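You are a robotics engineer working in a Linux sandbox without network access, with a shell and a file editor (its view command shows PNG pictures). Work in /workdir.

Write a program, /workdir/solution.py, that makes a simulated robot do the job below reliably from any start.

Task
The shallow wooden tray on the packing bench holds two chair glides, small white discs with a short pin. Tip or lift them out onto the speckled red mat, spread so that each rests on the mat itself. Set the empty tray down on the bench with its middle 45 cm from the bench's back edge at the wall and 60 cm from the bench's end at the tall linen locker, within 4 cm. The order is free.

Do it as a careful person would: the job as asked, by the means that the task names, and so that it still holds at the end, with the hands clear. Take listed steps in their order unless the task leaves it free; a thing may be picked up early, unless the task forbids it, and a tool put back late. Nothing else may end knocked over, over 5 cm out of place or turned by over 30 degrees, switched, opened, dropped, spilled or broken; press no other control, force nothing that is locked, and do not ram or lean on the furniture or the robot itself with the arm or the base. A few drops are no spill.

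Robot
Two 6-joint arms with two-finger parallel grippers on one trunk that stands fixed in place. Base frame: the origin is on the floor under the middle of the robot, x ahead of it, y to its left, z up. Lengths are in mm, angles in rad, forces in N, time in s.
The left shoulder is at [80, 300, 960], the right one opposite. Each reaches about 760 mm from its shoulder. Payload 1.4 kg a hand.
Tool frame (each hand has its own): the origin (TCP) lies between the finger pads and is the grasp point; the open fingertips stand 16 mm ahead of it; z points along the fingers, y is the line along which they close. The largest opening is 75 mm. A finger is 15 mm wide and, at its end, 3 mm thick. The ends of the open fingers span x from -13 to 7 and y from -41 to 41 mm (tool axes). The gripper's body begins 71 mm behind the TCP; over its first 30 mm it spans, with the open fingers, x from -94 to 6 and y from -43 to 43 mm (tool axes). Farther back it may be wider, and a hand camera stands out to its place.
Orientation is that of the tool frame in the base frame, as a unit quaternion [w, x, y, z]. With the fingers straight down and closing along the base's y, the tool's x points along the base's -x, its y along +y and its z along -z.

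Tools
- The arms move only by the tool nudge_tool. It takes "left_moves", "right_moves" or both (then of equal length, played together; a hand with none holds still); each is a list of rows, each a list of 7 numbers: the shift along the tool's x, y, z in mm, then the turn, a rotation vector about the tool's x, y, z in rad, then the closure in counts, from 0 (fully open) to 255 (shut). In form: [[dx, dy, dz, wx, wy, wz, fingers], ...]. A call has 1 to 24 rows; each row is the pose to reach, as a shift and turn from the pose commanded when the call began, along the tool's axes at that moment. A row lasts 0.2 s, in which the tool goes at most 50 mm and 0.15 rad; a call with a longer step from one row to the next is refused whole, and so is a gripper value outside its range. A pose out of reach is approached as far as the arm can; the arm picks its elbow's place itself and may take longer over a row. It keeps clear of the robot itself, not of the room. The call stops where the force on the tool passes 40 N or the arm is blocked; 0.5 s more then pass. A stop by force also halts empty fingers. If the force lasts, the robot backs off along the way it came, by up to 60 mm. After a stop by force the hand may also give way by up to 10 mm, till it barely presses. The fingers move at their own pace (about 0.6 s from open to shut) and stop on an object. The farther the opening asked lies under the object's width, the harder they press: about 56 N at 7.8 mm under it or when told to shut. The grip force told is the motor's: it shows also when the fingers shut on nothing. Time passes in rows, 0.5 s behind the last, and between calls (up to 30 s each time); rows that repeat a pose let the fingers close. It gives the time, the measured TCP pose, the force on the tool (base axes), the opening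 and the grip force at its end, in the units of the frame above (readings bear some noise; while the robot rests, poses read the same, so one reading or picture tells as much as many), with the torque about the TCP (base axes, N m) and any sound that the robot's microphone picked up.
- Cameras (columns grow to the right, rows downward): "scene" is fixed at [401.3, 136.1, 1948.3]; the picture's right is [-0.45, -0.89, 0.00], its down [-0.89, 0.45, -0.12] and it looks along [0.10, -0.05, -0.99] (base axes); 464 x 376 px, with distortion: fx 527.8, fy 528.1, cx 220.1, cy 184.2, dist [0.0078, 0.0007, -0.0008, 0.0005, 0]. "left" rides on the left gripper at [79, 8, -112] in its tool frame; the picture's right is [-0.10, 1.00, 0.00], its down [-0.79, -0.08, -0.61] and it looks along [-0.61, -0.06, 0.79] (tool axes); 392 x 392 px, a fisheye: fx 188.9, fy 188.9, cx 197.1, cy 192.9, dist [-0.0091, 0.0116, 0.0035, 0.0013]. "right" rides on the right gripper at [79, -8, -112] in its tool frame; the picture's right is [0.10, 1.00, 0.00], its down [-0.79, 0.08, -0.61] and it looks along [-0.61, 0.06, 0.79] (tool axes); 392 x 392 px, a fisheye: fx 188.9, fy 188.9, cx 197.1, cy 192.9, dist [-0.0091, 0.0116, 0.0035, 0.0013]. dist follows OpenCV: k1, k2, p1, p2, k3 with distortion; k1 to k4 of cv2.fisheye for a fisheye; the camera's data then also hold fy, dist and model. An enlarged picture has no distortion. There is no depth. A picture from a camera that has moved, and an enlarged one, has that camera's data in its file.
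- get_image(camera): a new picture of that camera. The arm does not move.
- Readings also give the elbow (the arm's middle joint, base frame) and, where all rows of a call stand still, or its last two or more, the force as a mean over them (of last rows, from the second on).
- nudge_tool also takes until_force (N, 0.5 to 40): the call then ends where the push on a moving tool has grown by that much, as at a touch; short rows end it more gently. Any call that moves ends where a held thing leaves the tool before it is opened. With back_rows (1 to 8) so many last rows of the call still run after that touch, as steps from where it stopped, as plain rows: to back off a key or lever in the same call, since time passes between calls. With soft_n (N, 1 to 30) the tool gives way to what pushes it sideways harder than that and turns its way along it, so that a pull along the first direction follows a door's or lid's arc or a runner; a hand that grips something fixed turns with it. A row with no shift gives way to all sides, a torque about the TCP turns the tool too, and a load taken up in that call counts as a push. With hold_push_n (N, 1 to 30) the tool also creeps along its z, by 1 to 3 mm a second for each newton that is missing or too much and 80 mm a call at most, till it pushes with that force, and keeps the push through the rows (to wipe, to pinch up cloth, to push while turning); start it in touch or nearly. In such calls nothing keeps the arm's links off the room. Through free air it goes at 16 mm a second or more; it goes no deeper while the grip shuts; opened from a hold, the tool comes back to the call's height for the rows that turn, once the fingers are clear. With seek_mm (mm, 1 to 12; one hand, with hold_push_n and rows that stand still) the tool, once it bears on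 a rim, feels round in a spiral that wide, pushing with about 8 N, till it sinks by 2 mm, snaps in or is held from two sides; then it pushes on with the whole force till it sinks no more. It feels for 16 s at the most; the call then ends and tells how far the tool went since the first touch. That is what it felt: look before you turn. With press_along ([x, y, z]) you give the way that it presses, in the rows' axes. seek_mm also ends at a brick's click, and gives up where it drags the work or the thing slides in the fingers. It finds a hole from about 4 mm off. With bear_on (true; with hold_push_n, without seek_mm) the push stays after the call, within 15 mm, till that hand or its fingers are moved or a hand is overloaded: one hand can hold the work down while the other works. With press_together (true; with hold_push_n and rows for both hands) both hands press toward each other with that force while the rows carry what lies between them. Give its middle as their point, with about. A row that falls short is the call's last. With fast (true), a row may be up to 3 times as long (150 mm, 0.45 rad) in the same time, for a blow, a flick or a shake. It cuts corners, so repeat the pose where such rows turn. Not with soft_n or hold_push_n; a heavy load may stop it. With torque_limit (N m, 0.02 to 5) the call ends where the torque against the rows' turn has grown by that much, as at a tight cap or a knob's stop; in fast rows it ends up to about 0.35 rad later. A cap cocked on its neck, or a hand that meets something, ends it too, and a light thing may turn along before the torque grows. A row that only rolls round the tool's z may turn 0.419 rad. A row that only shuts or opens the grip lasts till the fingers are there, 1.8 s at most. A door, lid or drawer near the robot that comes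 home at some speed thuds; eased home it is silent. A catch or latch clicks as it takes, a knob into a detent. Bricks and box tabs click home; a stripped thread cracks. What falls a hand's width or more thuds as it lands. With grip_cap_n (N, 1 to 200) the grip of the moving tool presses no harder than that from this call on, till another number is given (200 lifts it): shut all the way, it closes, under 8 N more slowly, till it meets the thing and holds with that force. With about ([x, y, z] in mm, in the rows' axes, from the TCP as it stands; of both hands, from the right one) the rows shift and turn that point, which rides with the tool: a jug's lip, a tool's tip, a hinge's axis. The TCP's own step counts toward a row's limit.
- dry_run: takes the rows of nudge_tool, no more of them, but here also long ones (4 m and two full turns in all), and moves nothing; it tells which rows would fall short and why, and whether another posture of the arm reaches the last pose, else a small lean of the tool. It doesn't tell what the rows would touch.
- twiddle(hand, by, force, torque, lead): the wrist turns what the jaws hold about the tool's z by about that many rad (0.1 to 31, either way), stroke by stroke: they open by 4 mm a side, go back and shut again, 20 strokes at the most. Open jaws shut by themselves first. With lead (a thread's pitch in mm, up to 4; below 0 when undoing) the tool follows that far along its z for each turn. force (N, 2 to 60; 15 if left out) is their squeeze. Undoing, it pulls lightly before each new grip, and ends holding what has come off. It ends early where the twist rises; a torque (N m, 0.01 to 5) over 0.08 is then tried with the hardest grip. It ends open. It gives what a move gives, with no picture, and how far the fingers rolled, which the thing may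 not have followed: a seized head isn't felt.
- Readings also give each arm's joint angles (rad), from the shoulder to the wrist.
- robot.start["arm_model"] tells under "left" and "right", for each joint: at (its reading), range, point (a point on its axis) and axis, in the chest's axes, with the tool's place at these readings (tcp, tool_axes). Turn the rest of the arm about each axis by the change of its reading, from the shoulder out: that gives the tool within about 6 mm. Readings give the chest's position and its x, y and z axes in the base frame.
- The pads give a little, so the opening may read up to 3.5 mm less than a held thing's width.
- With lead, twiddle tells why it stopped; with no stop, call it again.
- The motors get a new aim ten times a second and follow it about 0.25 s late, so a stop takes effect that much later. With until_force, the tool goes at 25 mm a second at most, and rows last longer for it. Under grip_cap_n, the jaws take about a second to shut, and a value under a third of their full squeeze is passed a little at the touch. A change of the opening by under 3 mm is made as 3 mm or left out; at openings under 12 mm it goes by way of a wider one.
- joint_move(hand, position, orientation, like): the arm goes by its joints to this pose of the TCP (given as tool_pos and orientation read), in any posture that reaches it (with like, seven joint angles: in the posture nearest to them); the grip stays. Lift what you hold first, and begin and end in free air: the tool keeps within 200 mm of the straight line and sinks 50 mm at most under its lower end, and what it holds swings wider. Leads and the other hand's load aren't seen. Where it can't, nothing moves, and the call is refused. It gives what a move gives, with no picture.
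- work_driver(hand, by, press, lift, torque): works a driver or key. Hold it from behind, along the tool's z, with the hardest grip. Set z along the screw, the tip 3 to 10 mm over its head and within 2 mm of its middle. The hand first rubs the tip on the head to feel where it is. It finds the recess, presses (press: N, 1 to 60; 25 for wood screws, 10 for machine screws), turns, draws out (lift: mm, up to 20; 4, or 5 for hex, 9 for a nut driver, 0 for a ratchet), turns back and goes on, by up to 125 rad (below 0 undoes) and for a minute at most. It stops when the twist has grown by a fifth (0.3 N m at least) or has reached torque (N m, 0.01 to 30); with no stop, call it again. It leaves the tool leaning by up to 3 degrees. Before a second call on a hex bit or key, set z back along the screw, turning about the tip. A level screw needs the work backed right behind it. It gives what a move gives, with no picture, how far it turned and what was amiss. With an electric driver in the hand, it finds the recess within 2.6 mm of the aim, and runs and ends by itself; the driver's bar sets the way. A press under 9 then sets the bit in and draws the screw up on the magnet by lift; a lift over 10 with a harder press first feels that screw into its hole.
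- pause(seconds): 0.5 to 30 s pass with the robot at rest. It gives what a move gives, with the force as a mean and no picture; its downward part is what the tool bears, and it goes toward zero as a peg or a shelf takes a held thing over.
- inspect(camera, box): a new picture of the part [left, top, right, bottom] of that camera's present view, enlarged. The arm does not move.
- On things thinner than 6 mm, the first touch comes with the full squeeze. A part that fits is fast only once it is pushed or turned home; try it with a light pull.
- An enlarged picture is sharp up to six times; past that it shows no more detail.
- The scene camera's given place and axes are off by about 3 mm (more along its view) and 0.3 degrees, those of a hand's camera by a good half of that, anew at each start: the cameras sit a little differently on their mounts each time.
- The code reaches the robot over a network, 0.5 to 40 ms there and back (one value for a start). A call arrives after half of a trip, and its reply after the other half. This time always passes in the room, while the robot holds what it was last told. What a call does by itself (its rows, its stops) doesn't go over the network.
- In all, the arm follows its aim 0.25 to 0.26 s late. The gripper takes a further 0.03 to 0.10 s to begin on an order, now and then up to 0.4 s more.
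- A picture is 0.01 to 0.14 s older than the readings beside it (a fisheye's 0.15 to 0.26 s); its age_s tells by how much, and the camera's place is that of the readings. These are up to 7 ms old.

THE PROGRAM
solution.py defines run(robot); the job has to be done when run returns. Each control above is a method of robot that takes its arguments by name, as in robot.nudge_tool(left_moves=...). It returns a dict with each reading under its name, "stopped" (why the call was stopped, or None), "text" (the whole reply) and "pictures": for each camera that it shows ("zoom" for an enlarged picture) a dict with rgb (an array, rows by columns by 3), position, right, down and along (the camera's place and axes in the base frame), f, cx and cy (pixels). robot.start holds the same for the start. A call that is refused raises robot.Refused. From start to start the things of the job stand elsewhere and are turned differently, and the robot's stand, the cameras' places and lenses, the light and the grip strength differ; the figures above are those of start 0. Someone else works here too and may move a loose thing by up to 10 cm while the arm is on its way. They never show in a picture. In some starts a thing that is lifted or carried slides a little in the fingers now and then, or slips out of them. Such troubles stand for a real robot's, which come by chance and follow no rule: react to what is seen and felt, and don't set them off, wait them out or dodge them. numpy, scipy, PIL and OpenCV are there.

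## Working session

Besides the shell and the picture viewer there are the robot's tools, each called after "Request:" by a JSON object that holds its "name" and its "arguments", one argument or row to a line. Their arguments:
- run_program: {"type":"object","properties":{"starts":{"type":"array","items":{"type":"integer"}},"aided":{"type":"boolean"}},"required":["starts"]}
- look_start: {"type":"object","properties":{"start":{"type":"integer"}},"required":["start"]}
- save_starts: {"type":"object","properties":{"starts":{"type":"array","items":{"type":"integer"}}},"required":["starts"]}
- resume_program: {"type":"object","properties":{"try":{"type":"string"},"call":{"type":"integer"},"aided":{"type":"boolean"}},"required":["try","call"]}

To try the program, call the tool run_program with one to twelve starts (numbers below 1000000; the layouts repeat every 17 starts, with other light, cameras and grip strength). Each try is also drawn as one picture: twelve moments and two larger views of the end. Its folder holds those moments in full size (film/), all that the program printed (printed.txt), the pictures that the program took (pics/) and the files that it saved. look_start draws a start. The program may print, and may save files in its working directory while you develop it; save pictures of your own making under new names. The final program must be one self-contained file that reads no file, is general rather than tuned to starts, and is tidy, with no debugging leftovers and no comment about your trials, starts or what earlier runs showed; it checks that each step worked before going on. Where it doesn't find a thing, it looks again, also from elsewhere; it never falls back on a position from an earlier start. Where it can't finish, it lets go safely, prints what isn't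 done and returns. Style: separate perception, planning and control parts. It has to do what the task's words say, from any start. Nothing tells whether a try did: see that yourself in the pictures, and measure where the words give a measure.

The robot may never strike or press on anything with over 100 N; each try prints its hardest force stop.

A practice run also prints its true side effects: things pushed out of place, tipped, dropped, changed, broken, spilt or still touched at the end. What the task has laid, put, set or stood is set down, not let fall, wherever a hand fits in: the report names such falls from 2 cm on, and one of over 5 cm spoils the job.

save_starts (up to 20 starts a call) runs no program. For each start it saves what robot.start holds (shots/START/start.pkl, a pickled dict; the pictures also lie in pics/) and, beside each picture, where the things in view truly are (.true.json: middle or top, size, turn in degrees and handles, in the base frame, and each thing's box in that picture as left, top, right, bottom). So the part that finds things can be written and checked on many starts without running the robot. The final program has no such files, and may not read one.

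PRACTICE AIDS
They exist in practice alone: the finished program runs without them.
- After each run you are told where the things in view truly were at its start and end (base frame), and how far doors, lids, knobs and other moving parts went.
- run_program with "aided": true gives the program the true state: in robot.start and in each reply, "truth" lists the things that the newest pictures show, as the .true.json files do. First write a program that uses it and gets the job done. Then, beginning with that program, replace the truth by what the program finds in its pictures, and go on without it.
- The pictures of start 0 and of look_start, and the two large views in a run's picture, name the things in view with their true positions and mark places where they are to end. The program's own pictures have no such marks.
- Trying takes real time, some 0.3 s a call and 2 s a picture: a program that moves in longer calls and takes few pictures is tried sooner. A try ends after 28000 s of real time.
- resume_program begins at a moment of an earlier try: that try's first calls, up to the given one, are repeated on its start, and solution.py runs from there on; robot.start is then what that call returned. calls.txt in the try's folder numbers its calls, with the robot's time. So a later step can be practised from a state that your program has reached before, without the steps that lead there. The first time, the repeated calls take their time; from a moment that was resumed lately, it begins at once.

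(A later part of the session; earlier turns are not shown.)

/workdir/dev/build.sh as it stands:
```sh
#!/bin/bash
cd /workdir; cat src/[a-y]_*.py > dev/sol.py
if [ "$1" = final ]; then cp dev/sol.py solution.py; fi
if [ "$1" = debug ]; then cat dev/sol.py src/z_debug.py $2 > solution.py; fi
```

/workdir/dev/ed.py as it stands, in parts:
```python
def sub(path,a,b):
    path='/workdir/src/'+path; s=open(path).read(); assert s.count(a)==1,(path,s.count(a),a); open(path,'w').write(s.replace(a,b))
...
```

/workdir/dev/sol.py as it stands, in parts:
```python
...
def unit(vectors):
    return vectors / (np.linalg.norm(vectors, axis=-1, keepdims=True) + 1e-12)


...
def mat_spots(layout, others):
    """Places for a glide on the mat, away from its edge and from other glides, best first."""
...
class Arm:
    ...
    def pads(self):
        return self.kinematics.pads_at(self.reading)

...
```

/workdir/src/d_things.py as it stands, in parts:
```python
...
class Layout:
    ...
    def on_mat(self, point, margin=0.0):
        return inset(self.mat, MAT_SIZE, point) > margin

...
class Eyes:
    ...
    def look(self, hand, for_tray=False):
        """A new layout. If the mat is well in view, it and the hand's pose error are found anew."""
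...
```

```bash
cd /workdir && cat src/d_things.py
```

```text
# ---------------------------------------------------------------------------------------------
# Perception: tray, glides and free room
# ---------------------------------------------------------------------------------------------

def circle(count):
    angles = np.arange(count) * 2 * np.pi / count
    return np.column_stack([np.cos(angles), np.sin(angles)])


def rings(*profile):
    """Points on level circles, each given as (radius, height)."""
    return np.vstack([np.column_stack([radius * circle(48), np.full(48, height)])
                      for radius, height in profile])


WHOLE_OUTLINE, LEAST_OUTLINE = 42.0, 11.0      # seen lengths of a glide's outline
GLIDE_PARTS = (
    rings((DISC_RADIUS - GLIDE_FILLET, 0), (DISC_RADIUS, GLIDE_FILLET),
          (DISC_RADIUS, DISC_HEIGHT - GLIDE_FILLET), (DISC_RADIUS - GLIDE_FILLET, DISC_HEIGHT)),
    rings((PIN_RADIUS, DISC_HEIGHT), (PIN_RADIUS, GLIDE_HEIGHT - GLIDE_FILLET),
          (PIN_RADIUS - GLIDE_FILLET, GLIDE_HEIGHT)))


def find_tray(view, height, around, reach):
    """The tray's place, or None. It is wood on wood, so its edges show only as shading."""
    centre = np.array([around[0], around[1], height])
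    wood = ndimage.binary_erosion(view.wood)
    edges = ((TRAY_HEIGHT, 0.0, 0), (TRAY_HEIGHT, TRAY_WALL, 0), (0.0, TRAY_TAPER, 1),
             (TRAY_FLOOR, TRAY_WALL + TRAY_TAPER, -1))

    def score_at(grid, step):
        shade = cv2.GaussianBlur(np.log(view.light + 10), (0, 0), 0.4 * step * view.scale(centre))
        axes = unit(np.array([grid[1, 0] - grid[0, 0], grid[0, 1] - grid[0, 0]]))
        sides = np.zeros((2, 2) + grid.shape[:2])
        for level, margin, facing in edges:
            pixels = view.project(grid + (height + level) * UP)
            values, usable = pick(shade, pixels), pick(wood, pixels) > 0.9
            for axis in (0, 1):
                window = np.ones(2)
                window[1 - axis] = 0.8 * TRAY_SIZE[1 - axis] / step
                slope = np.gradient(values, step, axis=axis) * usable
                strength = np.minimum(np.abs(box_mean(slope, window)), 0.06)
                for side, sign in enumerate((-1, 1)):
                    distance = TRAY_SIZE[axis] / 2 - margin
                    toward_eye = sign * (view.eye - grid) @ axes[axis] > distance
                    shown = 1 if facing == 0 else toward_eye == (facing > 0)
                    sides[axis, side] += shown * np.roll(
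                        strength, -sign * round(distance / step), axis)
        return np.sqrt(np.sqrt(sides.prod(axis=(0, 1))))

    score, place = coarse_to_fine(score_at, centre, reach, 2.5)
    return place if score > 0.04 else None


def find_glides(view, height):
    """Middles of the glide-sized pale spots that lie on wood or on the mat, clearest first."""
    ground = view.wood | view.red
    depth = cv2.distanceTransform((view.lit & ~ground).astype(np.uint8), cv2.DIST_L2, 5)
    depth = cv2.GaussianBlur(depth, (0, 0), 1.0)
    peaks = np.argwhere((depth == ndimage.maximum_filter(depth, 5)) & (depth > 1.2))
    spots = []
    for row, column in peaks:
        pixel = np.array([column, row], float)
        point = view.point_at(pixel, height + GLIDE_MIDDLE)
        if point is None or not all(low < value < high
                                    for value, (low, high) in zip(point, WORK_AREA)):
            continue
        radius = DISC_RADIUS * view.scale(point)
        around = (pixel + 1.7 * radius * circle(24))[None]
        framed = pick(ground, around).mean()
        within = (pixel + 0.7 * depth[row, column] * circle(24))[None]
        pale = pick(view.light, within).max() > 0.9 * np.median(pick(view.light, around))
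        if 0.35 < depth[row, column] / radius < 1.2 and framed > 0.65 and pale:
            spots.append((framed + depth[row, column] / radius, point, pixel, radius))
    glides = []
    for spot in sorted(spots, key=lambda spot: -spot[0]):
        if all(np.linalg.norm(spot[2] - other[2]) > 1.4 * other[3] for other in glides):
            glides.append(spot)
    return [spot[1] for spot in glides]


@dataclass
class Glide:
    foot: np.ndarray       # the point under the disc's middle on what the glide rests on
    tilt: np.ndarray       # level rotation vector that leads from upright to how it lies
    seen: float = 0.0      # length of its outline that a view has confirmed

    @property
    def upright(self):
        return np.linalg.norm(self.tilt) < 0.5

    def parts(self):
        """Points on the disc and on the pin."""
        rotation = turn([*self.tilt, 0.0])
        parts = [(part - DISC_HEIGHT / 2 * UP) @ rotation.T for part in GLIDE_PARTS]
        lowest = min(part[:, 2].min() for part in parts)
        return [part + self.foot - lowest * UP for part in parts]


def pale_outlines(view, point):
    """Pixels, about 0.5 mm apart, on the outlines of the colourless spots near a point."""
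    pixel, scale = view.project(point), view.scale(point)
    colour = np.maximum(view.warmth, view.redness)
    rows, columns = np.indices(colour.shape)
    near = np.hypot(columns - pixel[0], rows - pixel[1]) < 2.6 * DISC_RADIUS * scale
    if not near.any():
        return np.zeros((0, 2))
    bright = view.light > 0.45 * np.median(view.light[near])
    pale = near & bright & (colour < 0.68 * np.percentile(colour[near], 70))
    brush = cv2.getStructuringElement(cv2.MORPH_ELLIPSE, (round(2 * scale) | 1,) * 2)
    spots = cv2.morphologyEx(pale.astype(np.uint8), cv2.MORPH_OPEN, brush)
    outlines = [np.zeros((0, 2))]
    for contour in cv2.findContours(spots, cv2.RETR_EXTERNAL, cv2.CHAIN_APPROX_NONE)[0]:
        pixels = contour[:, 0].astype(float)
        normals = unit((np.roll(pixels, -4, axis=0) - np.roll(pixels, 4, axis=0))[:, ::-1] * (-1, 1))
        chosen = np.arange(0, len(pixels), 0.45 * scale).astype(int)
        pixels, found = trace_edges(colour, bright, pixels[chosen], normals[chosen], 3.0)
        outlines.append(pixels[found])
    return np.vstack(outlines)


def fit_glide(view, pixels, guess, spread):
    """Fit a glide's outline to those of the pixels that agree with it.

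    The tray's wall may hide much of a glide, so the guess counts too, by its spread in mm.
    """
    middle = guess.foot + DISC_HEIGHT * UP
    normals, scale = circle(48).T, view.scale(middle)

    def gaps(glide, pixels):
        reach = [(view.project(part) @ normals).max(axis=0) for part in glide.parts()]
        return np.min([(pixels @ normals - limit).max(axis=-1) for limit in reach], axis=0) / scale

    steps = np.arange(-10.0, 10.1, 0.8) * scale
    shifts = np.stack(np.meshgrid(steps, steps), axis=-1).reshape(-1, 2)
    votes = np.exp(-(gaps(guess, pixels - shifts[:, None]) / 0.7) ** 2).sum(axis=1)
    ray = view.ray(view.project(middle) + shifts[votes.argmax()])
    shift = view.eye + ray * np.linalg.norm(middle - view.eye) - middle

    prior = np.append(guess.foot, guess.tilt)
    spread = np.append(spread, [0.03 if guess.upright else 0.3] * 2)

    def residuals(values):
        errors = gaps(Glide(values[:3], values[3:]), pixels)
        return np.append(softened(errors, 0.35) / 0.7, (values - prior) / spread)

    values = least_squares(residuals, np.append(guess.foot + shift, guess.tilt), x_scale=spread,
                           max_nfev=20).x
    glide = Glide(values[:3], values[3:])
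    glide.seen = 0.5 * (np.abs(gaps(glide, pixels)) < 0.4).sum()
    return glide


def identify_glide(view, foot):
    """The glide, upright or tipped over, that a close view shows near foot."""
    pixels, spread = pale_outlines(view, foot + DISC_HEIGHT * UP), (8.0, 8.0, 3.0)
    upright = fit_glide(view, pixels, Glide(foot, np.zeros(2)), spread)
    if upright.seen > WHOLE_OUTLINE:
        return upright
    tipped = max((fit_glide(view, pixels, Glide(foot, tilt), spread)
                  for tilt in TIPPED_OVER * circle(10)), key=lambda glide: glide.seen)
    return tipped if tipped.seen > max(WHOLE_OUTLINE, 1.3 * upright.seen) else upright


class Layout:
    """What one view shows of the tray, the mat and the glides."""

    def __init__(self, view, state, tray, shows_mat):
        self.view, self.tray, self.mat, self.shows_mat = view, tray, state["mat"], shows_mat
        self.height, self.front = state["height"][0], state["front"]
        self.glides = []
        for point in find_glides(view, self.height):
            foot = self.support(point)
            middle = view.point_at(view.project(point), foot + DISC_HEIGHT)
            self.glides.append(np.append(middle[:2], foot))

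    def in_tray(self, point):
        return self.tray is not None and inset(self.tray, TRAY_SIZE, point) > 0

    def on_mat(self, point, margin=0.0):
        return inset(self.mat, MAT_SIZE, point) > margin

    def support(self, point):
        """The height of what lies under a point."""
        if self.in_tray(point):
            return self.height + TRAY_FLOOR
        return self.height + MAT_HEIGHT * self.on_mat(point)

    def behind_front(self, points):
        return points @ direction(self.front[1]) - self.front[0]


class Room:
    """How far points on the bench are from all that no view shows as wood."""

    STEP = 2.0

    def __init__(self, layout, views):
        area = np.array(WORK_AREA)
        grid = plane_grid(area.mean(axis=1), 0.0, np.ptp(area, axis=1) / 2, self.STEP,
                          layout.height)
        wood = np.any([view.sample(view.wood, grid) > 0.5 for view in views], axis=0)
        taken = ndimage.binary_opening(~wood & (layout.behind_front(grid) > 5.0), iterations=2)
        self.corner = grid[0, 0, :2]
        self.distances = self.STEP * ndimage.distance_transform_edt(~taken)

    def around(self, points):
        index = np.moveaxis(points[..., :2] - self.corner, -1, 0) / self.STEP
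        return ndimage.map_coordinates(self.distances, index, order=1)


# ---------------------------------------------------------------------------------------------
# Perception: the cameras
# ---------------------------------------------------------------------------------------------

HAND_SPREAD = [0.05] * 3 + [8.0] * 3
HAND_DRIFT = [0.02] * 3 + [5.0] * 3
MAT_SPREAD = [10.0, 10.0, 0.1]


def tool_pose(reply, hand):
    w, x, y, z = reply[hand + "_orientation"]
    return make_pose(Rotation.from_quat([x, y, z, w]).as_matrix(), reply[hand + "_tool_pos"])


class Eyes:
    """Takes the pictures and keeps the state up to date."""

    def __init__(self, robot):
        self.robot = robot
        pictures = robot.start["pictures"]
        self.gains = {camera: white_balance(picture) for camera, picture in pictures.items()}
        self.mounts = {hand: np.linalg.inv(tool_pose(robot.start, hand)) @ camera_pose(pictures[hand])
                       for hand in HANDS}
        self.tray = None
        self.state = {"height": np.array([USUAL_BENCH_HEIGHT]),
                      **{hand: np.zeros(6) for hand in HANDS}}

    @property
    def height(self):
        return self.state["height"][0]

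    def _view(self, camera, picture):
        view = View(camera, picture, self.gains[camera], self.mounts.get(camera))
        view.correct(self.state)
        return view

    def picture(self, camera):
        return self._view(camera, self.robot.get_image(camera=camera)["pictures"][camera])

    def enlarge(self, view, point, radius):
        """An enlarged view of what lies within radius of a point."""
        half = radius * view.scale(point)
        size = np.array(view.light.shape[::-1])
        pixel = np.clip(view.project(point), half, size - half)
        box = [round(value) for value in (*(pixel - half), *(pixel + half))]
        return self._view(view.camera, self.robot.inspect(camera=view.camera, box=box)["pictures"]["zoom"])

    def anchor(self, view):
        """Take the bench's front edge and the mat from a view. Tells whether both were seen."""
        front, mat = find_front_edge(view, self.height), find_mat(view, self.height, 0.45)
        if front is None or mat is None:
            return False
        self.state.update(front=front, mat=mat)
        adjust([view], self.state, {"front": [20.0, 0.05, 1.0], "mat": MAT_SPREAD}, (4, 2))
        return True

    def calibrate(self, view):
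        """Find a hand's pose error from its first view of the bench."""
        self.state[view.camera] = aim_hand(view, self.state)
        adjust([view], self.state, {view.camera: HAND_SPREAD}, (8, 4, 2))
        view.correct(self.state)

    def measure_bench(self, views):
        """Fit the bench's edges to all views together. Tells whether all were seen."""
        edges = find_far_edges([view for view in views if view.camera in HANDS], self.state)
        if edges is None:
            return False
        self.state.update(edges)
        spreads = {"height": [3.0], "front": [10.0, 0.03, 4.0], "back": [30.0], "end": [30.0],
                   "mat": MAT_SPREAD, **{hand: HAND_SPREAD for hand in HANDS}}
        adjust(views, self.state, spreads, (8, 6, 4, 3, 2))
        return True

    def look(self, hand, for_tray=False):
        """A new layout. If the mat is well in view, it and the hand's pose error are found anew."""
        view = self.picture(hand)
        mat = find_mat(view, self.height, 0.75)
        if mat is not None:
            self.state["mat"] = mat
            adjust([view], self.state, {"mat": MAT_SPREAD, hand: HAND_DRIFT}, (6, 3, 2))
            view.correct(self.state)
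        if for_tray:
            self.tray = find_tray(view, self.height, (self.state["front"][0] + 90.0, 150.0), 260.0)
        return Layout(view, self.state, self.tray, mat is not None)

    def room(self, layout):
        return Room(layout, [layout.view, self.picture("scene")])

    def tray_shift(self, hand):
        """How far from its last place a hand close to the tray sees it."""
        seen = find_tray(self.picture(hand), self.height, self.tray, 120.0)
        return np.inf if seen is None else np.linalg.norm((seen - self.tray)[:2])

    def identify(self, view, foot):
        return identify_glide(self.enlarge(view, foot + DISC_HEIGHT * UP, 32.0), foot)

    def level(self, view, glide, height):
        """Shift a hand's pose error so that the glide it has seen rests at its known height."""
        shift = view.tool[:3, :3].T @ ((height - glide.foot[2]) * UP)
        self.state[view.camera] = self.state[view.camera] + np.append(np.zeros(3), shift)
        glide.foot[2] = height

    def track(self, hand, glide):
        """The glide as the hand's camera now shows it, after a short move."""
        middle = glide.foot + DISC_HEIGHT * UP
        view = self.enlarge(self.picture(hand), middle, 32.0)
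        return fit_glide(view, pale_outlines(view, middle), glide, (2.5, 2.5, 2.5))
```

```bash
cd /workdir && cat src/e_plan.py src/f_control.py
```

```text
# ---------------------------------------------------------------------------------------------
# Planning
# ---------------------------------------------------------------------------------------------

PADS = make_pose(position=(2.5, 0.0, 12.5))    # where the pads grip, in the tool's frame
PADS_OVER_TIPS = 5.0                           # height of that point over the fingers' ends
PITCHES = np.radians([40, 44, 47, 50])         # leaning farther, the hand's camera hangs too low
STRAIGHTEST_ELBOW = 0.42
REACH_TO_SPARE = 12.0
GLIDE_LIFT, TRAY_LIFT = 28.0, 16.0
MAT_MARGIN, GLIDE_SPACING = 20.0, 36.0
GOAL_LEEWAY = 15.0                             # spent on keeping the tray clear of other things


def hand_pose(position, heading, pitch):
    """Fingers that close sideways and lean from straight down toward heading by pitch."""
    return make_pose(turn(heading * UP) @ turn([0.0, -pitch, 0.0]) @ np.diag([-1.0, 1.0, -1.0]),
                     position)


class Kinematics:
    """An arm's geometry, and the error between its tool's pose as read and as it truly is."""

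    def __init__(self, start, hand, state):
        model, chest = start["arm_model"][hand], np.array(start["chest position"])
        self.hand, self.state = hand, state
        self.moving = np.linalg.norm(model["axis"], axis=1) > 0
        self.axes = unit(np.array(model["axis"])[self.moving])
        self.points = np.array(model["point"])[self.moving] + chest
        self.rest = np.array(model["at"])[self.moving]
        self.low, self.high = np.array(model["range"])[self.moving].T
        self.low[2] = STRAIGHTEST_ELBOW
        self.tool = make_pose(np.array(model["tool_axes"]).T, np.array(model["tcp"]) + chest)

    def forward(self, joints):
        """The tool's pose, and how each joint shifts and turns it."""
        chain, axes, points = np.eye(4), [], []
        for axis, point, angle in zip(self.axes, self.points, joints - self.rest):
            axes.append(chain[:3, :3] @ axis)
            points.append(transform(chain, point))
            rotation = turn(axis * angle)
            chain = chain @ make_pose(rotation, point - rotation @ point)
        pose = chain @ self.tool
        return pose, np.hstack([np.cross(axes, pose[:3, 3] - points), 200 * np.array(axes)]).T

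    def solve(self, target, joints):
        """The joint angles near the given ones that bring the tool to a pose, or None."""
        for _ in range(20):
            pose, jacobian = self.forward(joints)
            error = np.append(target[:3, 3] - pose[:3, 3],
                              200 * pose[:3, :3] @ turn_between(pose, target))
            if np.linalg.norm(error) < 0.1:
                return joints
            change = np.linalg.solve(jacobian.T @ jacobian + np.eye(6), jacobian.T @ error)
            joints = np.clip(joints + change / max(1.0, np.abs(change).max() / 0.4),
                             self.low, self.high)
        return None

    def pads_at(self, tool):
        return tool @ small_pose(self.state[self.hand]) @ PADS

    def tool_for(self, pads):
        return pads @ np.linalg.inv(self.pads_at(np.eye(4)))

    def distance(self, points):
        return np.linalg.norm((points - self.points[0])[..., :2], axis=-1)

    def bearing(self, point):
        x, y, _ = point - self.points[0]
        return np.arctan2(y, x)

    def facing(self, point, pitch):
        """The pose of the pads at a point, with the hand in line with the arm."""
        return hand_pose(point, self.bearing(point), pitch)

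    def reaches(self, pads, lift, spare=REACH_TO_SPARE):
        """Whether the pads get to a pose and to lift above it, with some reach to spare."""
        farthest = shifted(pads, spare * direction(self.bearing(pads[:3, 3])) + lift * UP)
        return self.solve(self.tool_for(farthest), self.rest) is not None


@dataclass
class GlideMove:
    hand: str
    pitch: float
    heading: float         # of the hand where it picks the glide up
    source: np.ndarray
    target: np.ndarray
    to_mat: bool


@dataclass
class TrayMove:
    hand: str
    grip: np.ndarray       # pose of the pads in the tray's frame
    stops: list            # places of the tray, from where it stands to its goal


def mat_spots(layout, others):
    """Places for a glide on the mat, away from its edge and from other glides, best first."""
    spots = plane_grid(layout.mat, layout.mat[2], MAT_SIZE / 2 - MAT_MARGIN, 5.0,
                       layout.height + MAT_HEIGHT).reshape(-1, 3)
    margin = np.minimum(inset(layout.mat, MAT_SIZE, spots), layout.behind_front(spots))
    spacing = np.full(len(spots), np.inf)
    for other in others:
        spacing = np.minimum(spacing, np.linalg.norm((spots - other)[:, :2], axis=1))
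    quality = np.minimum(margin - MAT_MARGIN, spacing - GLIDE_SPACING)
    return spots[quality > -0.1], np.minimum(quality[quality > -0.1], 15.0)


def best_spot(arm, pitch, spots, quality, spare=REACH_TO_SPARE):
    """Index of the best spot in reach, of equally good ones the nearest, or None."""
    distance, too_far = arm.distance(spots), np.inf
    for index in np.argsort(0.01 * distance - quality):
        if distance[index] < too_far:
            if arm.reaches(arm.facing(spots[index] + PIN_MIDDLE * UP, pitch), GLIDE_LIFT, spare):
                return index
            too_far = distance[index] - 1.0
    return None


def handover_spots(layout, room, arms):
    """Free places on the bench, rated by how near they are to both arms."""
    spots = plane_grid(layout.mat, 0.0, (200, 250), 10.0, layout.height).reshape(-1, 3)
    free = np.min([room.around(spots), layout.behind_front(spots),
                   -inset(layout.tray, TRAY_SIZE, spots)], axis=0) > 32.0
    return spots[free], -np.max([arm.distance(spots[free]) for arm in arms], axis=0)


def pick_heading(layout, glide, arm, pitch):
    """The hand's heading for a glide, or None if it is out of reach. Next to a wall of the tray
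    the hand turns square to it, as far as the arm allows, so that both fingers fit in."""
    bearing = arm.bearing(glide)
    cramped = abs(inset(layout.tray, TRAY_SIZE, glide)) < 2 * DISC_RADIUS
    for share in (1.0, 0.5, 0.0) if cramped else (0.0,):
        heading = bearing + share * wrap(layout.tray[2] - bearing, np.pi / 2)
        if arm.reaches(hand_pose(glide + PIN_MIDDLE * UP, heading, pitch), GLIDE_LIFT):
            return heading
    return None


def plan_glide(layout, room, glide, others, arms):
    """How a glide gets to the mat, or first to a place where the other hand takes it over."""
    for to_mat in (True, False):
        spots, quality = mat_spots(layout, others) if to_mat else handover_spots(layout, room, arms)
        options = []
        for arm in arms:
            for pitch in PITCHES:
                index = best_spot(arm, pitch, spots, quality)
                heading = pick_heading(layout, glide, arm, pitch)
                if index is not None and heading is not None:
                    move = GlideMove(arm.hand, pitch, heading, glide, spots[index], to_mat)
                    options.append((quality[index] - 0.6 * np.degrees(pitch), move))
        if options:
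            return max(options, key=lambda option: option[0])[1]
    raise Trouble("a glide lies out of reach")


def tray_goal(state):
    """Where the job wants the tray's middle."""
    return transform(bench_pose(state), (state["back"][0] - FROM_BACK_EDGE,
                                         state["end"][0] + FROM_LOCKER_END, 0.0))


def tray_stops(layout, room, goal):
    """The tray's way to the roomiest place close to the goal: first across the bench, then along
    it, with its long side along the front edge."""
    yaw = layout.tray[2] + wrap(layout.front[1] + np.pi / 2 - layout.tray[2], np.pi)
    places = plane_grid(goal, 0.0, (GOAL_LEEWAY, GOAL_LEEWAY), 3.0, yaw).reshape(-1, 3)
    offsets = np.linalg.norm((places - goal)[:, :2], axis=1)
    rims = np.array([rectangle_points(place, TRAY_SIZE, layout.height, np.linspace(-1, 1, 15))[0]
                     for place in places])
    clearance = np.minimum(room.around(rims), layout.behind_front(rims) + 12.0).min(axis=1)
    score = np.minimum(clearance, 30.0) - 0.3 * offsets
    end = places[np.where(offsets < GOAL_LEEWAY + 0.1, score, -np.inf).argmax()]
    along = direction(layout.front[1] + np.pi / 2)
    return [layout.tray, end + along * (along @ (layout.tray - end)), end]


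def plan_tray(layout, room, goal, arms):
    """Pinch one of the tray's short walls, as near to its middle as an arm can."""
    stops = tray_stops(layout, room, goal)
    forward = np.sign(wrap(layout.front[1] - stops[-1][2]))
    for off_middle in (0.0, 15.0, 30.0):
        for pitch in (np.radians(35), *PITCHES):
            for arm in arms:
                side = forward * np.sign(-arm.points[0][1])
                point = (side * (TRAY_SIZE[0] - TRAY_WALL) / 2, -forward * off_middle,
                         TRAY_FLOOR + PADS_OVER_TIPS)
                grip = hand_pose(point, forward * np.pi / 2, pitch)
                if all(arm.reaches(flat_pose(stop, layout.height) @ grip, 30.0) for stop in stops):
                    return TrayMove(arm.hand, grip, stops)
    raise Trouble("the tray stands out of reach")


# ---------------------------------------------------------------------------------------------
# Control
# ---------------------------------------------------------------------------------------------

WIDEST_OPENING = 75.0
GRIP_FORCE = 25.0
MOST_ROWS = 24
USUAL_LEAD = np.array([0.003, 0.015, 0.006, 0.006, 0.006, 0.006])
BLOCKED_JOINT = 0.025                          # friction alone holds no joint back that far
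SAFE_HEIGHT = 110.0                            # over the bench; above it the arm moves by joints


def between(start, end, share):
    return make_pose(start[:3, :3] @ turn(share * turn_between(start, end)),
                     start[:3, 3] + share * (end[:3, 3] - start[:3, 3]))


class Arm:
    """Moves one hand by the true pose of its pads.

    Friction makes each joint stop short of its command. So the command leads in the sense in
    which the joint travels, by an amount that is learnt from the moves so far.
    """

    def __init__(self, robot, hand, state):
        self.robot, self.hand, self.state = robot, hand, state
        self.kinematics = Kinematics(robot.start, hand, state)
        self.side = np.sign(self.kinematics.points[0][1])
        self.leads = np.array([-USUAL_LEAD, USUAL_LEAD])
        self.rising = np.zeros(6, bool)
        self.opening = WIDEST_OPENING
        self.parked = False
        self._read(robot.start)
        self.command = self.reading

    def _read(self, reply):
        self.reading = tool_pose(reply, self.hand)
        self.joints = np.array(reply[self.hand + "_joint angles"])[self.kinematics.moving]
        self.width = reply[self.hand + "_width"]

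    @property
    def pads(self):
        return self.kinematics.pads_at(self.reading)

    @property
    def lead(self):
        return np.where(self.rising, self.leads[1], self.leads[0])

    def _send(self, commands, **options):
        closure = round(255 * (1 - self.opening / WIDEST_OPENING))
        for first in range(0, len(commands), MOST_ROWS):
            batch = commands[first:first + MOST_ROWS]
            rows = [[*transform(np.linalg.inv(self.command), pose[:3, 3]).tolist(),
                     *turn_between(self.command, pose).tolist(), closure] for pose in batch]
            reply = self.robot.nudge_tool(**{self.hand + "_moves": rows}, **options)
            self._read(reply)
            self.command = self.reading if reply["stopped"] else batch[-1]
            if reply["stopped"]:
                raise Trouble(f"the {self.hand} arm was stopped: {reply['stopped']}")

    def move(self, pads, step=20.0, learn=True):
        """Bring the pads to a pose along a straight line, slowing down toward its end."""
        start, kinematics = self.pads, self.kinematics
        length = max(np.linalg.norm((pads - start)[:3, 3]),
                     280 * np.linalg.norm(turn_between(start, pads)))
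        shares = np.sin(np.linspace(0, np.pi / 2, 2 + int(1.6 * length / step))[1:])
        path = [kinematics.solve(self.reading, self.joints)]
        path[0] = self.joints if path[0] is None else path[0]
        for share in shares:
            path.append(kinematics.solve(kinematics.tool_for(between(start, pads, share)), path[-1]))
            if path[-1] is None:
                raise Trouble(f"the {self.hand} arm does not reach that far")
        mark, commands, driven = path[0], [], np.zeros(6, bool)
        for joints in path[1:]:
            travels = np.abs(joints - mark) > 0.002
            self.rising = np.where(travels, joints > mark, self.rising)
            mark, driven = np.where(travels, joints, mark), driven | travels
            if not commands:
                commands.append(kinematics.forward(path[0] + self.lead)[0])
            commands.append(kinematics.forward(joints + self.lead)[0])
        self.parked = False
        self._send(commands + commands[-1:])
        shortfall = path[-1] - self.joints
        if learn and np.abs(shortfall).max() < BLOCKED_JOINT:
            self.leads[self.rising.astype(int), np.arange(6)] += (
                0.6 * np.clip(shortfall, -0.01, 0.01) * driven)

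    def settle(self, pads, tolerance, step=10.0):
        """Move to a pose, and again while the pads are farther from it than tolerance. Gives how
        far they end from it."""
        for _ in range(3):
            self.move(pads, step)
            miss = np.linalg.norm((self.pads - pads)[:3, 3])
            if miss < tolerance:
                break
        return miss

    def touch_down(self, pads, first=3.0):
        """Lower the pads to a pose, and on till the hand rests on something.

        The arm is soft, so it bears on it with only a few newtons; it also creeps outward then,
        which the commands make up for. Gives how far above the pose it has come to rest.
        """
        down = -UP - 0.5 * direction(self.kinematics.bearing(pads[:3, 3]))
        for beyond in np.arange(first, 17.0, 3.0):
            self.move(shifted(pads, beyond * down), step=7.0, learn=False)
            above = (self.pads - pads)[2, 3]
            if above + beyond > max(1.5, min(beyond, 4.0)):
                break
        return above

    def set_opening(self, opening):
        self.opening = opening
        self._send([self.command], grip_cap_n=GRIP_FORCE)
        self._send([self.command])

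    def rise(self):
        """Draw the hand up and back to where nothing on the bench is near."""
        for height, back in ((45.0, 5.0), (SAFE_HEIGHT, 50.0)):
            pads = self.pads
            lift = self.state["height"][0] + height - pads[2, 3]
            if lift > 10.0:
                inward = -direction(self.kinematics.bearing(pads[:3, 3]))
                self.move(shifted(pads, lift * UP + back * inward))

    def swing_to(self, tool):
        """Go by the joints, through free air, to a pose of the tool as read."""
        self.rise()
        x, y, z, w = Rotation.from_matrix(tool[:3, :3]).as_quat().tolist()
        before = self.joints
        reply = self.robot.joint_move(hand=self.hand, position=tool[:3, 3].tolist(),
                                      orientation=[w, x, y, z])
        self._read(self.robot.pause(seconds=0.5))
        self.command, self.rising = self.reading if reply["stopped"] else tool, self.joints > before
        self.parked = False
        if reply["stopped"]:
            raise Trouble(f"the {self.hand} arm was stopped: {reply['stopped']}")

    def park(self):
        if not self.parked:
            self.swing_to(hand_pose((290.0, 330.0 * self.side, 1040.0), 0.0, 0.2))
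            self.parked = True
```

```bash
cd /workdir && cat src/g_job.py src/z_debug.py
```

```text
# ---------------------------------------------------------------------------------------------
# The job
# ---------------------------------------------------------------------------------------------

# Poses from which a hand overlooks the bench: hand, position, heading, pitch.
VIEWPOINTS = (("left", (470.0, 120.0, 1130.0), -0.25, 0.6),
              ("right", (470.0, -150.0, 1130.0), 0.3, 0.6),
              ("left", (520.0, 200.0, 1150.0), -0.1, 0.5),
              ("right", (520.0, -60.0, 1150.0), 0.3, 0.5))
MOST_STEPS = 16
GOAL_TOLERANCE = 27.0
PIN_OPENING, WIDE_OPENING = 15.0, 36.0
GRIP_DEPTH = 2.5                               # the pads reach that far past a glide's middle


class Job:
    def __init__(self, robot):
        self.robot = robot
        self.eyes = Eyes(robot)
        self.arms = {hand: Arm(robot, hand, self.eyes.state) for hand in HANDS}
        self.kinematics = [arm.kinematics for arm in self.arms.values()]
        self.usual_errors = {}
        self.troubles = 0
        self.undone = ["the bench has not been measured"]

    def use(self, hand):
        """The arm of that name, with the other one out of its way."""
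        for arm in self.arms.values():
            if arm.hand != hand:
                arm.park()
        return self.arms[hand]

    def overlook(self, viewpoint):
        hand, *pose = viewpoint
        self.use(hand).swing_to(hand_pose(*pose))
        return hand

    def survey(self):
        """Measure the bench and both hands' pose errors."""
        eyes = self.eyes
        for arm in self.arms.values():
            arm.park()
        scene = eyes.picture("scene")
        views = [scene] if eyes.anchor(scene) else []
        for viewpoints in (VIEWPOINTS[1::-1], VIEWPOINTS[:1:-1]):
            for viewpoint in viewpoints:
                view = eyes.picture(self.overlook(viewpoint))
                if views or eyes.anchor(view):
                    eyes.calibrate(view)
                    views.append(view)
            if views and eyes.measure_bench(views):
                self.usual_errors = {hand: eyes.state[hand] for hand in HANDS}
                return
        raise Trouble("the mat or the bench's edges are not to be seen")

    def observe(self):
        """Look, from elsewhere if need be, till the tray and both glides are seen."""
        best = None
        for viewpoint in VIEWPOINTS:
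            hand = self.overlook(viewpoint)
            self.eyes.state[hand] = self.usual_errors[hand]
            layout = self.eyes.look(hand, for_tray=True)
            if layout.tray is None or not layout.shows_mat:
                continue
            sure = [glide for glide in layout.glides if layout.in_tray(glide) or layout.on_mat(glide)]
            for glide in layout.glides:
                if (len(sure) < GLIDE_COUNT and not any(glide is other for other in sure)
                        and self.eyes.identify(layout.view, glide).seen > WHOLE_OUTLINE):
                    sure.append(glide)
            layout.glides = sure[:GLIDE_COUNT]
            if best is None or len(layout.glides) > len(best.glides):
                best = layout
            if len(best.glides) == GLIDE_COUNT:
                break
        if best is None:
            raise Trouble("the tray or the mat is not to be seen")
        self.eyes.tray = best.tray
        return best

    def pick_glide(self, arm, move):
        """Grip an upright glide by its pin, any other by its disc. Gives the height of the pads
        over its foot, and the opening that frees it."""
        arm.opening = PIN_OPENING
        above = move.source + 100.0 * UP - 30.0 * direction(move.heading)
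        arm.move(hand_pose(above, move.heading, move.pitch), step=28.0)
        layout = self.eyes.look(arm.hand)
        near = [foot for foot in layout.glides if np.linalg.norm(foot - move.source) < 20.0]
        foot = min(near, key=lambda foot: np.linalg.norm(foot - move.source), default=move.source)
        glide = self.eyes.identify(layout.view, foot)
        if glide.seen < LEAST_OUTLINE:
            raise Trouble("the glide is no longer where it was")
        self.eyes.level(layout.view, glide, move.source[2])
        hang = PIN_MIDDLE if glide.upright else PADS_OVER_TIPS + 1.0
        opening = arm.opening = PIN_OPENING if glide.upright else WIDE_OPENING
        for _ in range(3):
            arm.move(hand_pose(glide.foot + 30.0 * UP, move.heading, move.pitch), step=14.0)
            glide = self.eyes.track(arm.hand, glide)
            if glide.seen < LEAST_OUTLINE:
                raise Trouble("the glide is no longer under the fingers")
            miss = arm.pads[:3, 3] - glide.foot - 30.0 * UP
            if np.linalg.norm(miss[:2]) < 4.0 and abs(miss[2]) < 6.0:
                break
        grip = hand_pose(glide.foot + hang * UP + GRIP_DEPTH * direction(move.heading),
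                         move.heading, move.pitch)
        arm.move(grip, step=7.0, learn=False)
        if (arm.pads - grip)[2, 3] > 3.0 and arm.touch_down(grip, first=1.0) > 5.5:
            raise Trouble("a finger came down on something")
        arm.set_opening(0.0)
        if arm.width < 3.0:
            raise Trouble("the fingers missed the glide")
        return hang, opening

    def move_glide(self, move, layout, others):
        arm = self.use(move.hand)
        hang, opening = self.pick_glide(arm, move)
        carry = (layout.height + TRAY_FLOOR + GLIDE_LIFT + hang) * UP
        arm.settle(shifted(arm.pads, carry - arm.pads[2, 3] * UP), 5.0)
        spot = move.target
        for _ in range(4):
            arm.move(arm.kinematics.facing(spot * (1, 1, 0) + carry, move.pitch))
            if arm.width < 3.0:
                raise Trouble("the glide slipped out")
            if not move.to_mat:
                break
            layout = self.eyes.look(arm.hand)
            spots, quality = mat_spots(layout, others + list(filter(layout.on_mat, layout.glides)))
            quality -= 0.5 * np.linalg.norm(spots - spot, axis=1)
            index = best_spot(arm.kinematics, move.pitch, spots, quality, spare=3.0)
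            if index is None:
                raise Trouble("no free spot on the mat is in reach")
            spot = spots[index]
            if np.linalg.norm((spot - arm.pads[:3, 3])[:2]) < 15.0:
                break
        arm.touch_down(arm.kinematics.facing(spot + hang * UP, move.pitch))
        arm.set_opening(opening)
        arm.rise()

    def move_tray(self, move, layout):
        arm = self.use(move.hand)
        arm.opening = WIDE_OPENING
        tray = flat_pose(layout.tray, layout.height)
        grip = tray @ move.grip
        inward = -direction(arm.kinematics.bearing(grip[:3, 3]))
        arm.move(shifted(grip, 80.0 * UP + 25.0 * inward), step=25.0)
        arm.move(shifted(grip, 35.0 * UP), step=20.0)
        if self.eyes.tray_shift(arm.hand) > 25.0:
            raise Trouble("the tray is no longer where it was")
        if arm.touch_down(grip) > 10.5:
            raise Trouble("a finger came down on the tray's rim")
        arm.set_opening(0.0)
        if arm.width < 0.5:
            raise Trouble("the fingers missed the tray's wall")
        hold = np.linalg.inv(tray) @ arm.pads
        for stop in move.stops:
            before = arm.pads
            miss = arm.settle(flat_pose(stop, layout.height + TRAY_LIFT) @ hold, 5.0, step=14.0)
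            if arm.width < 0.5:
                raise Trouble("the tray slipped out")
            if miss > 10.0:
                arm.move(shifted(arm.pads, 30.0 * unit((before - arm.pads)[:3, 3] * (1, 1, 0))))
                raise Trouble("something is in the tray's way")
        arm.touch_down(flat_pose(move.stops[-1], layout.height) @ hold)
        arm.set_opening(WIDE_OPENING)
        arm.rise()

    def step(self):
        """Look at the bench and do the next thing. Tells whether nothing was left to do."""
        self.let_go()
        if not self.usual_errors:
            self.survey()
        layout = self.observe()
        placed = []
        for glide in layout.glides:
            if layout.on_mat(glide, 0.8 * DISC_RADIUS) and all(
                    np.linalg.norm(glide - other) > 2 * DISC_RADIUS for other in placed):
                placed.append(glide)
        loose = [glide for glide in layout.glides if not any(glide is other for other in placed)]
        goal = tray_goal(self.eyes.state)
        tray_placed = np.linalg.norm((layout.tray - goal)[:2]) < GOAL_TOLERANCE
        self.undone = ([f"{GLIDE_COUNT - len(placed)} of the glides not on the mat"]
                       * (len(placed) < GLIDE_COUNT) + ["the tray is not in its place"] * (not tray_placed))
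        if loose:
            loose.sort(key=lambda glide: np.linalg.norm((glide - layout.mat)[:2]))
            glide = loose[self.troubles // 2 % len(loose)]
            move = plan_glide(layout, self.eyes.room(layout), glide, placed, self.kinematics)
            self.move_glide(move, layout, placed)
        elif not tray_placed:
            self.move_tray(plan_tray(layout, self.eyes.room(layout), goal, self.kinematics), layout)
        return tray_placed and not loose

    def let_go(self):
        """Set down whatever a hand still holds, right where it is."""
        for arm in self.arms.values():
            if arm.opening == 0.0:
                if arm.width > 0.5:
                    arm.touch_down(shifted(arm.pads, (self.eyes.height + 15.0 - arm.pads[2, 3]) * UP))
                arm.set_opening(WIDE_OPENING)

    def attempt(self, action):
        """Run an action. Gives its result, or None if it did not work."""
        try:
            return action()
        except (Trouble, self.robot.Refused) as trouble:
            self.troubles += 1
            print("Trouble:", trouble)
            return None

    def run(self):
        for _ in range(MOST_STEPS):
            if self.attempt(self.step):
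                break
        self.attempt(self.let_go)
        for arm in self.arms.values():
            self.attempt(arm.park)
        print("Not done: " + "; ".join(self.undone) if self.undone else "Done.")


def run(robot):
    Job(robot).run()


# ---- debug layer (never part of the final program) ----
import pickle as _pk, traceback as _tb
np.set_printoptions(precision=1,suppress=True,linewidth=220)
LOG=[]; NOTES=[]
def note(*a): NOTES.append('%d: '%len(LOG)+' '.join(str(x) for x in a))
class _Spy:
    def __init__(s,robot): s._r=robot; s.start=robot.start; s.Refused=robot.Refused; LOG.append(('start',{},robot.start)); s.last=robot.start
    def __getattr__(s,name):
        def f(**k):
            r=getattr(s._r,name)(**k)
            if 'left_tool_pos' in r: s.last=r
            LOG.append((name,k,dict(r,last={a:b for a,b in s.last.items() if a not in('pictures','truth','arm_model')})))
            if r.get('stopped'): note('STOP',r['text'][:300])
            return r
        return f
def _wrap(cls,name,fn):
    old=getattr(cls,name)
    def new(self,*a,**k):
        r=old(self,*a,**k); fn(self,r,*a,**k); return r
    setattr(cls,name,new)
def _mv(s,r,pads,step=20,learn=True):
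    e=(s.pads-pads)[:3,3]; b=s.kinematics.bearing(pads[:3,3]); e=turn(-b*UP)@e
    note('  move',s.hand[0],pads[:3,3],'err(h,s,z)',e,'' if learn else 'T','lead',(s.lead*1000).round().astype(int),'w',s.width,'J3 %.2f'%s.joints[2])
_wrap(Arm,'move',_mv)
_wrap(Arm,'touch_down',lambda s,r,*a,**k:note(' touch above %.1f'%r))
_wrap(Arm,'set_opening',lambda s,r,o:note(' opening',o,'->',s.width,'grip',LOG[-1][2][s.hand+'_grip_force']))
_wrap(Eyes,'look',lambda s,r,c,**k:note(' look',c,r.shows_mat,'mat',r.mat*[1,1,57.3],'tray',None if r.tray is None else r.tray*[1,1,57.3],'gl',*r.glides[:3],'E',s.state.get(c,np.zeros(6))*([57.3]*3+[1]*3)))
_wrap(Eyes,'identify',lambda s,r,v,f:note(' fit',f,'->',r.foot,r.tilt*57.3,r.seen))
_wrap(Eyes,'track',lambda s,r,h,g:note(' track',g.foot,'->',r.foot,r.tilt*57.3,r.seen))
_wrap(Eyes,'tray_shift',lambda s,r,h:note(' shift %.1f'%r))
_wrap(Job,'survey',lambda s,r:note('survey goal',tray_goal(s.eyes.state),{k:v for k,v in s.eyes.state.items() if k in('front','back','end')}))
_pg,_pt=plan_glide,plan_tray
def plan_glide(*a):
    m=_pg(*a); note('PLAN',m.hand,round(np.degrees(m.pitch)),m.source,m.target,m.to_mat); return m
def plan_tray(*a):
    m=_pt(*a); note('PLAN tray',m.hand,m.grip[:3,3],round(np.degrees(np.arccos(-m.grip[2,2]))),*m.stops); return m
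_print=print
def print(*a): note('PRINT',*a); _print(len(LOG),*a)
_run=run
def run(robot):
    try: _run(_Spy(robot))
    except Exception: _print(_tb.format_exc()[-900:]); note(_tb.format_exc())
    finally:
        _pk.dump(LOG,open('log.pkl','wb')); open('notes.txt','w').write('\n'.join(NOTES)+'\n')
```

```bash
cd /workdir/dev && cat ed.py && cat result.py && ls ../runs | tail -20
```

```text
def sub(path,a,b):
    path='/workdir/src/'+path; s=open(path).read(); assert s.count(a)==1,(path,s.count(a),a); open(path,'w').write(s.replace(a,b))
def span(path,a,b,new):
    path='/workdir/src/'+path; s=open(path).read(); i=s.index(a); j=s.index(b,i) if b else len(s); open(path,'w').write(s[:i]+new+s[j:])
import pickle,sys,glob,numpy as np,re
np.set_printoptions(precision=0,suppress=True,linewidth=220)
for d in sorted(glob.glob(f'/workdir/runs/{sys.argv[1]}*'),key=lambda d:(d.split('/')[-1][:3],int(d.split('start')[-1]))):
    N=open(d+'/notes.txt').read().split('\n')
    plans=[' '.join(l.split()[2:4]) for l in N if 'PLAN' in l and 'tray' not in l]
    plans+=['T'+l.split()[3][0]+re.search(r'\] (\d+) ',l).group(1) for l in N if 'PLAN tray' in l]
    L=pickle.load(open(d+'/log.pkl','rb')); T={}; G=[]
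    for n,k,r in L:
        tr=r.get('truth',[])
        for t in tr: T[t['name']]=t
        g=[t for t in tr if t['name']=='chair glide']
        if len(g)==2: G=g
    end=''
    if T:
        b=T['packing bench']['top']; t=T['capsule dish']; m=T['scouring pad']; a=np.radians(m['yaw']); R=np.array([[np.cos(a),-np.sin(a)],[np.sin(a),np.cos(a)]])
        end='tray %s yaw %.0f'%(np.array(t['centre'][:2])-(b[0]-20,b[1]+130),t['yaw'])+' gl '+' '.join('%.0f/%.0f'%((np.array([75,50])-abs((np.array(g['centre'][:2])-m['centre'][:2])@R)).min(),g['centre'][2]) for g in G)
    n=int(d.split('start')[-1])
    print(d.split('/')[-1],'L%d'%(n%17),','.join(plans),'|',end,'| touch',*[l.split()[-1] for l in N if 'touch' in l],'| w',*[l.split()[4] for l in N if 'opening 0.0' in l],'| shift',*[l.split()[-1] for l in N if ' shift ' in l],'| calls',len(L))
    for l in N:
        if ('PRINT' in l and 'Done' not in l) or 'STOP' in l or 'Error' in l: print('     ',l[:200])
010_start4
010_start5
011_start1
011_start16
011_start4
012_start18
012_start36
012_start37
012_start40
012_start41
012_start42
013_start42
014_start41
015_start37
016_start18
016_start36
016_start37
016_start41
016_start42
021_start36
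```

```bash
cd /workdir/dev && cat > /tmp/x.py <<'EOF'
from ed import *
sub('g_job.py','''            layout = self.eyes.look(arm.hand)
            spots, quality = mat_spots(layout, others + list(filter(layout.on_mat, layout.glides)))
''','''            layout = self.eyes.look(arm.hand)
            spots, quality = mat_spots(layout, others + layout.glides_beside(arm.pads[:3, 3]))
''')
sub('d_things.py','''    def behind_front(self, points):
''','''    def glides_beside(self, pads):
        """The glides on the mat, without the one that is seen in the pads."""
        return [glide for glide in self.glides if self.on_mat(glide)
                and unit(glide - self.view.eye) @ unit(pads - self.view.eye) < np.cos(0.13)]

    def behind_front(self, points):
''')
EOF
PYTHONPATH=$PYTHONPATH:. python /tmp/x.py && cat t_detect.py | head -60
```

```text
from t_fit import *
from multiprocessing import Pool
def one(run):
    out=[]; n=0
    for i,v,r,N in logviews(run):
        if v.zoom or v.camera=='scene' or not any(' look ' in l for l in N): continue
        T=truth(r); G=[np.array(t['centre'],float) for t in T.get('chair glide',[]) if t['centre'][2]<880]; P=find_glides(v,860); n+=1
        held=[np.array(t['centre'],float) for t in T.get('chair glide',[]) if t['centre'][2]>=880]
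        for g in G:
            if not any(np.linalg.norm((p-g)[:2])<25 for p in P): out.append('%d miss%s z%.0f'%(i,g[:2],v.eye[2]-860))
        for p in P:
            if not any(np.linalg.norm((p-g)[:2])<25 for g in G):
                for nm,sz in (('capsule dish',TRAY_SIZE),('scouring pad',MAT_SIZE)):
                    for t in T.get(nm,[]):
                        if inset(np.array([*t['centre'][:2],np.radians(t['yaw'])]),sz,p)>-15: out.append('%d false%s %s%s'%(i,p[:2].round(),nm[:3],' held' if held else ''))
    return '%s %d %s'%(run,n,out)
runs=[d.split('/')[-1] for d in sorted(glob.glob('/workdir/runs/0*')) if any(d.split('/')[-1].startswith(a) for a in sys.argv[1:])]
print('\n'.join(Pool(2).map(one,runs)))
```

```bash
cd /workdir && dev/build.sh debug && python -c "import ast;ast.parse(open('solution.py').read())" && echo ok
```

```text
ok
```

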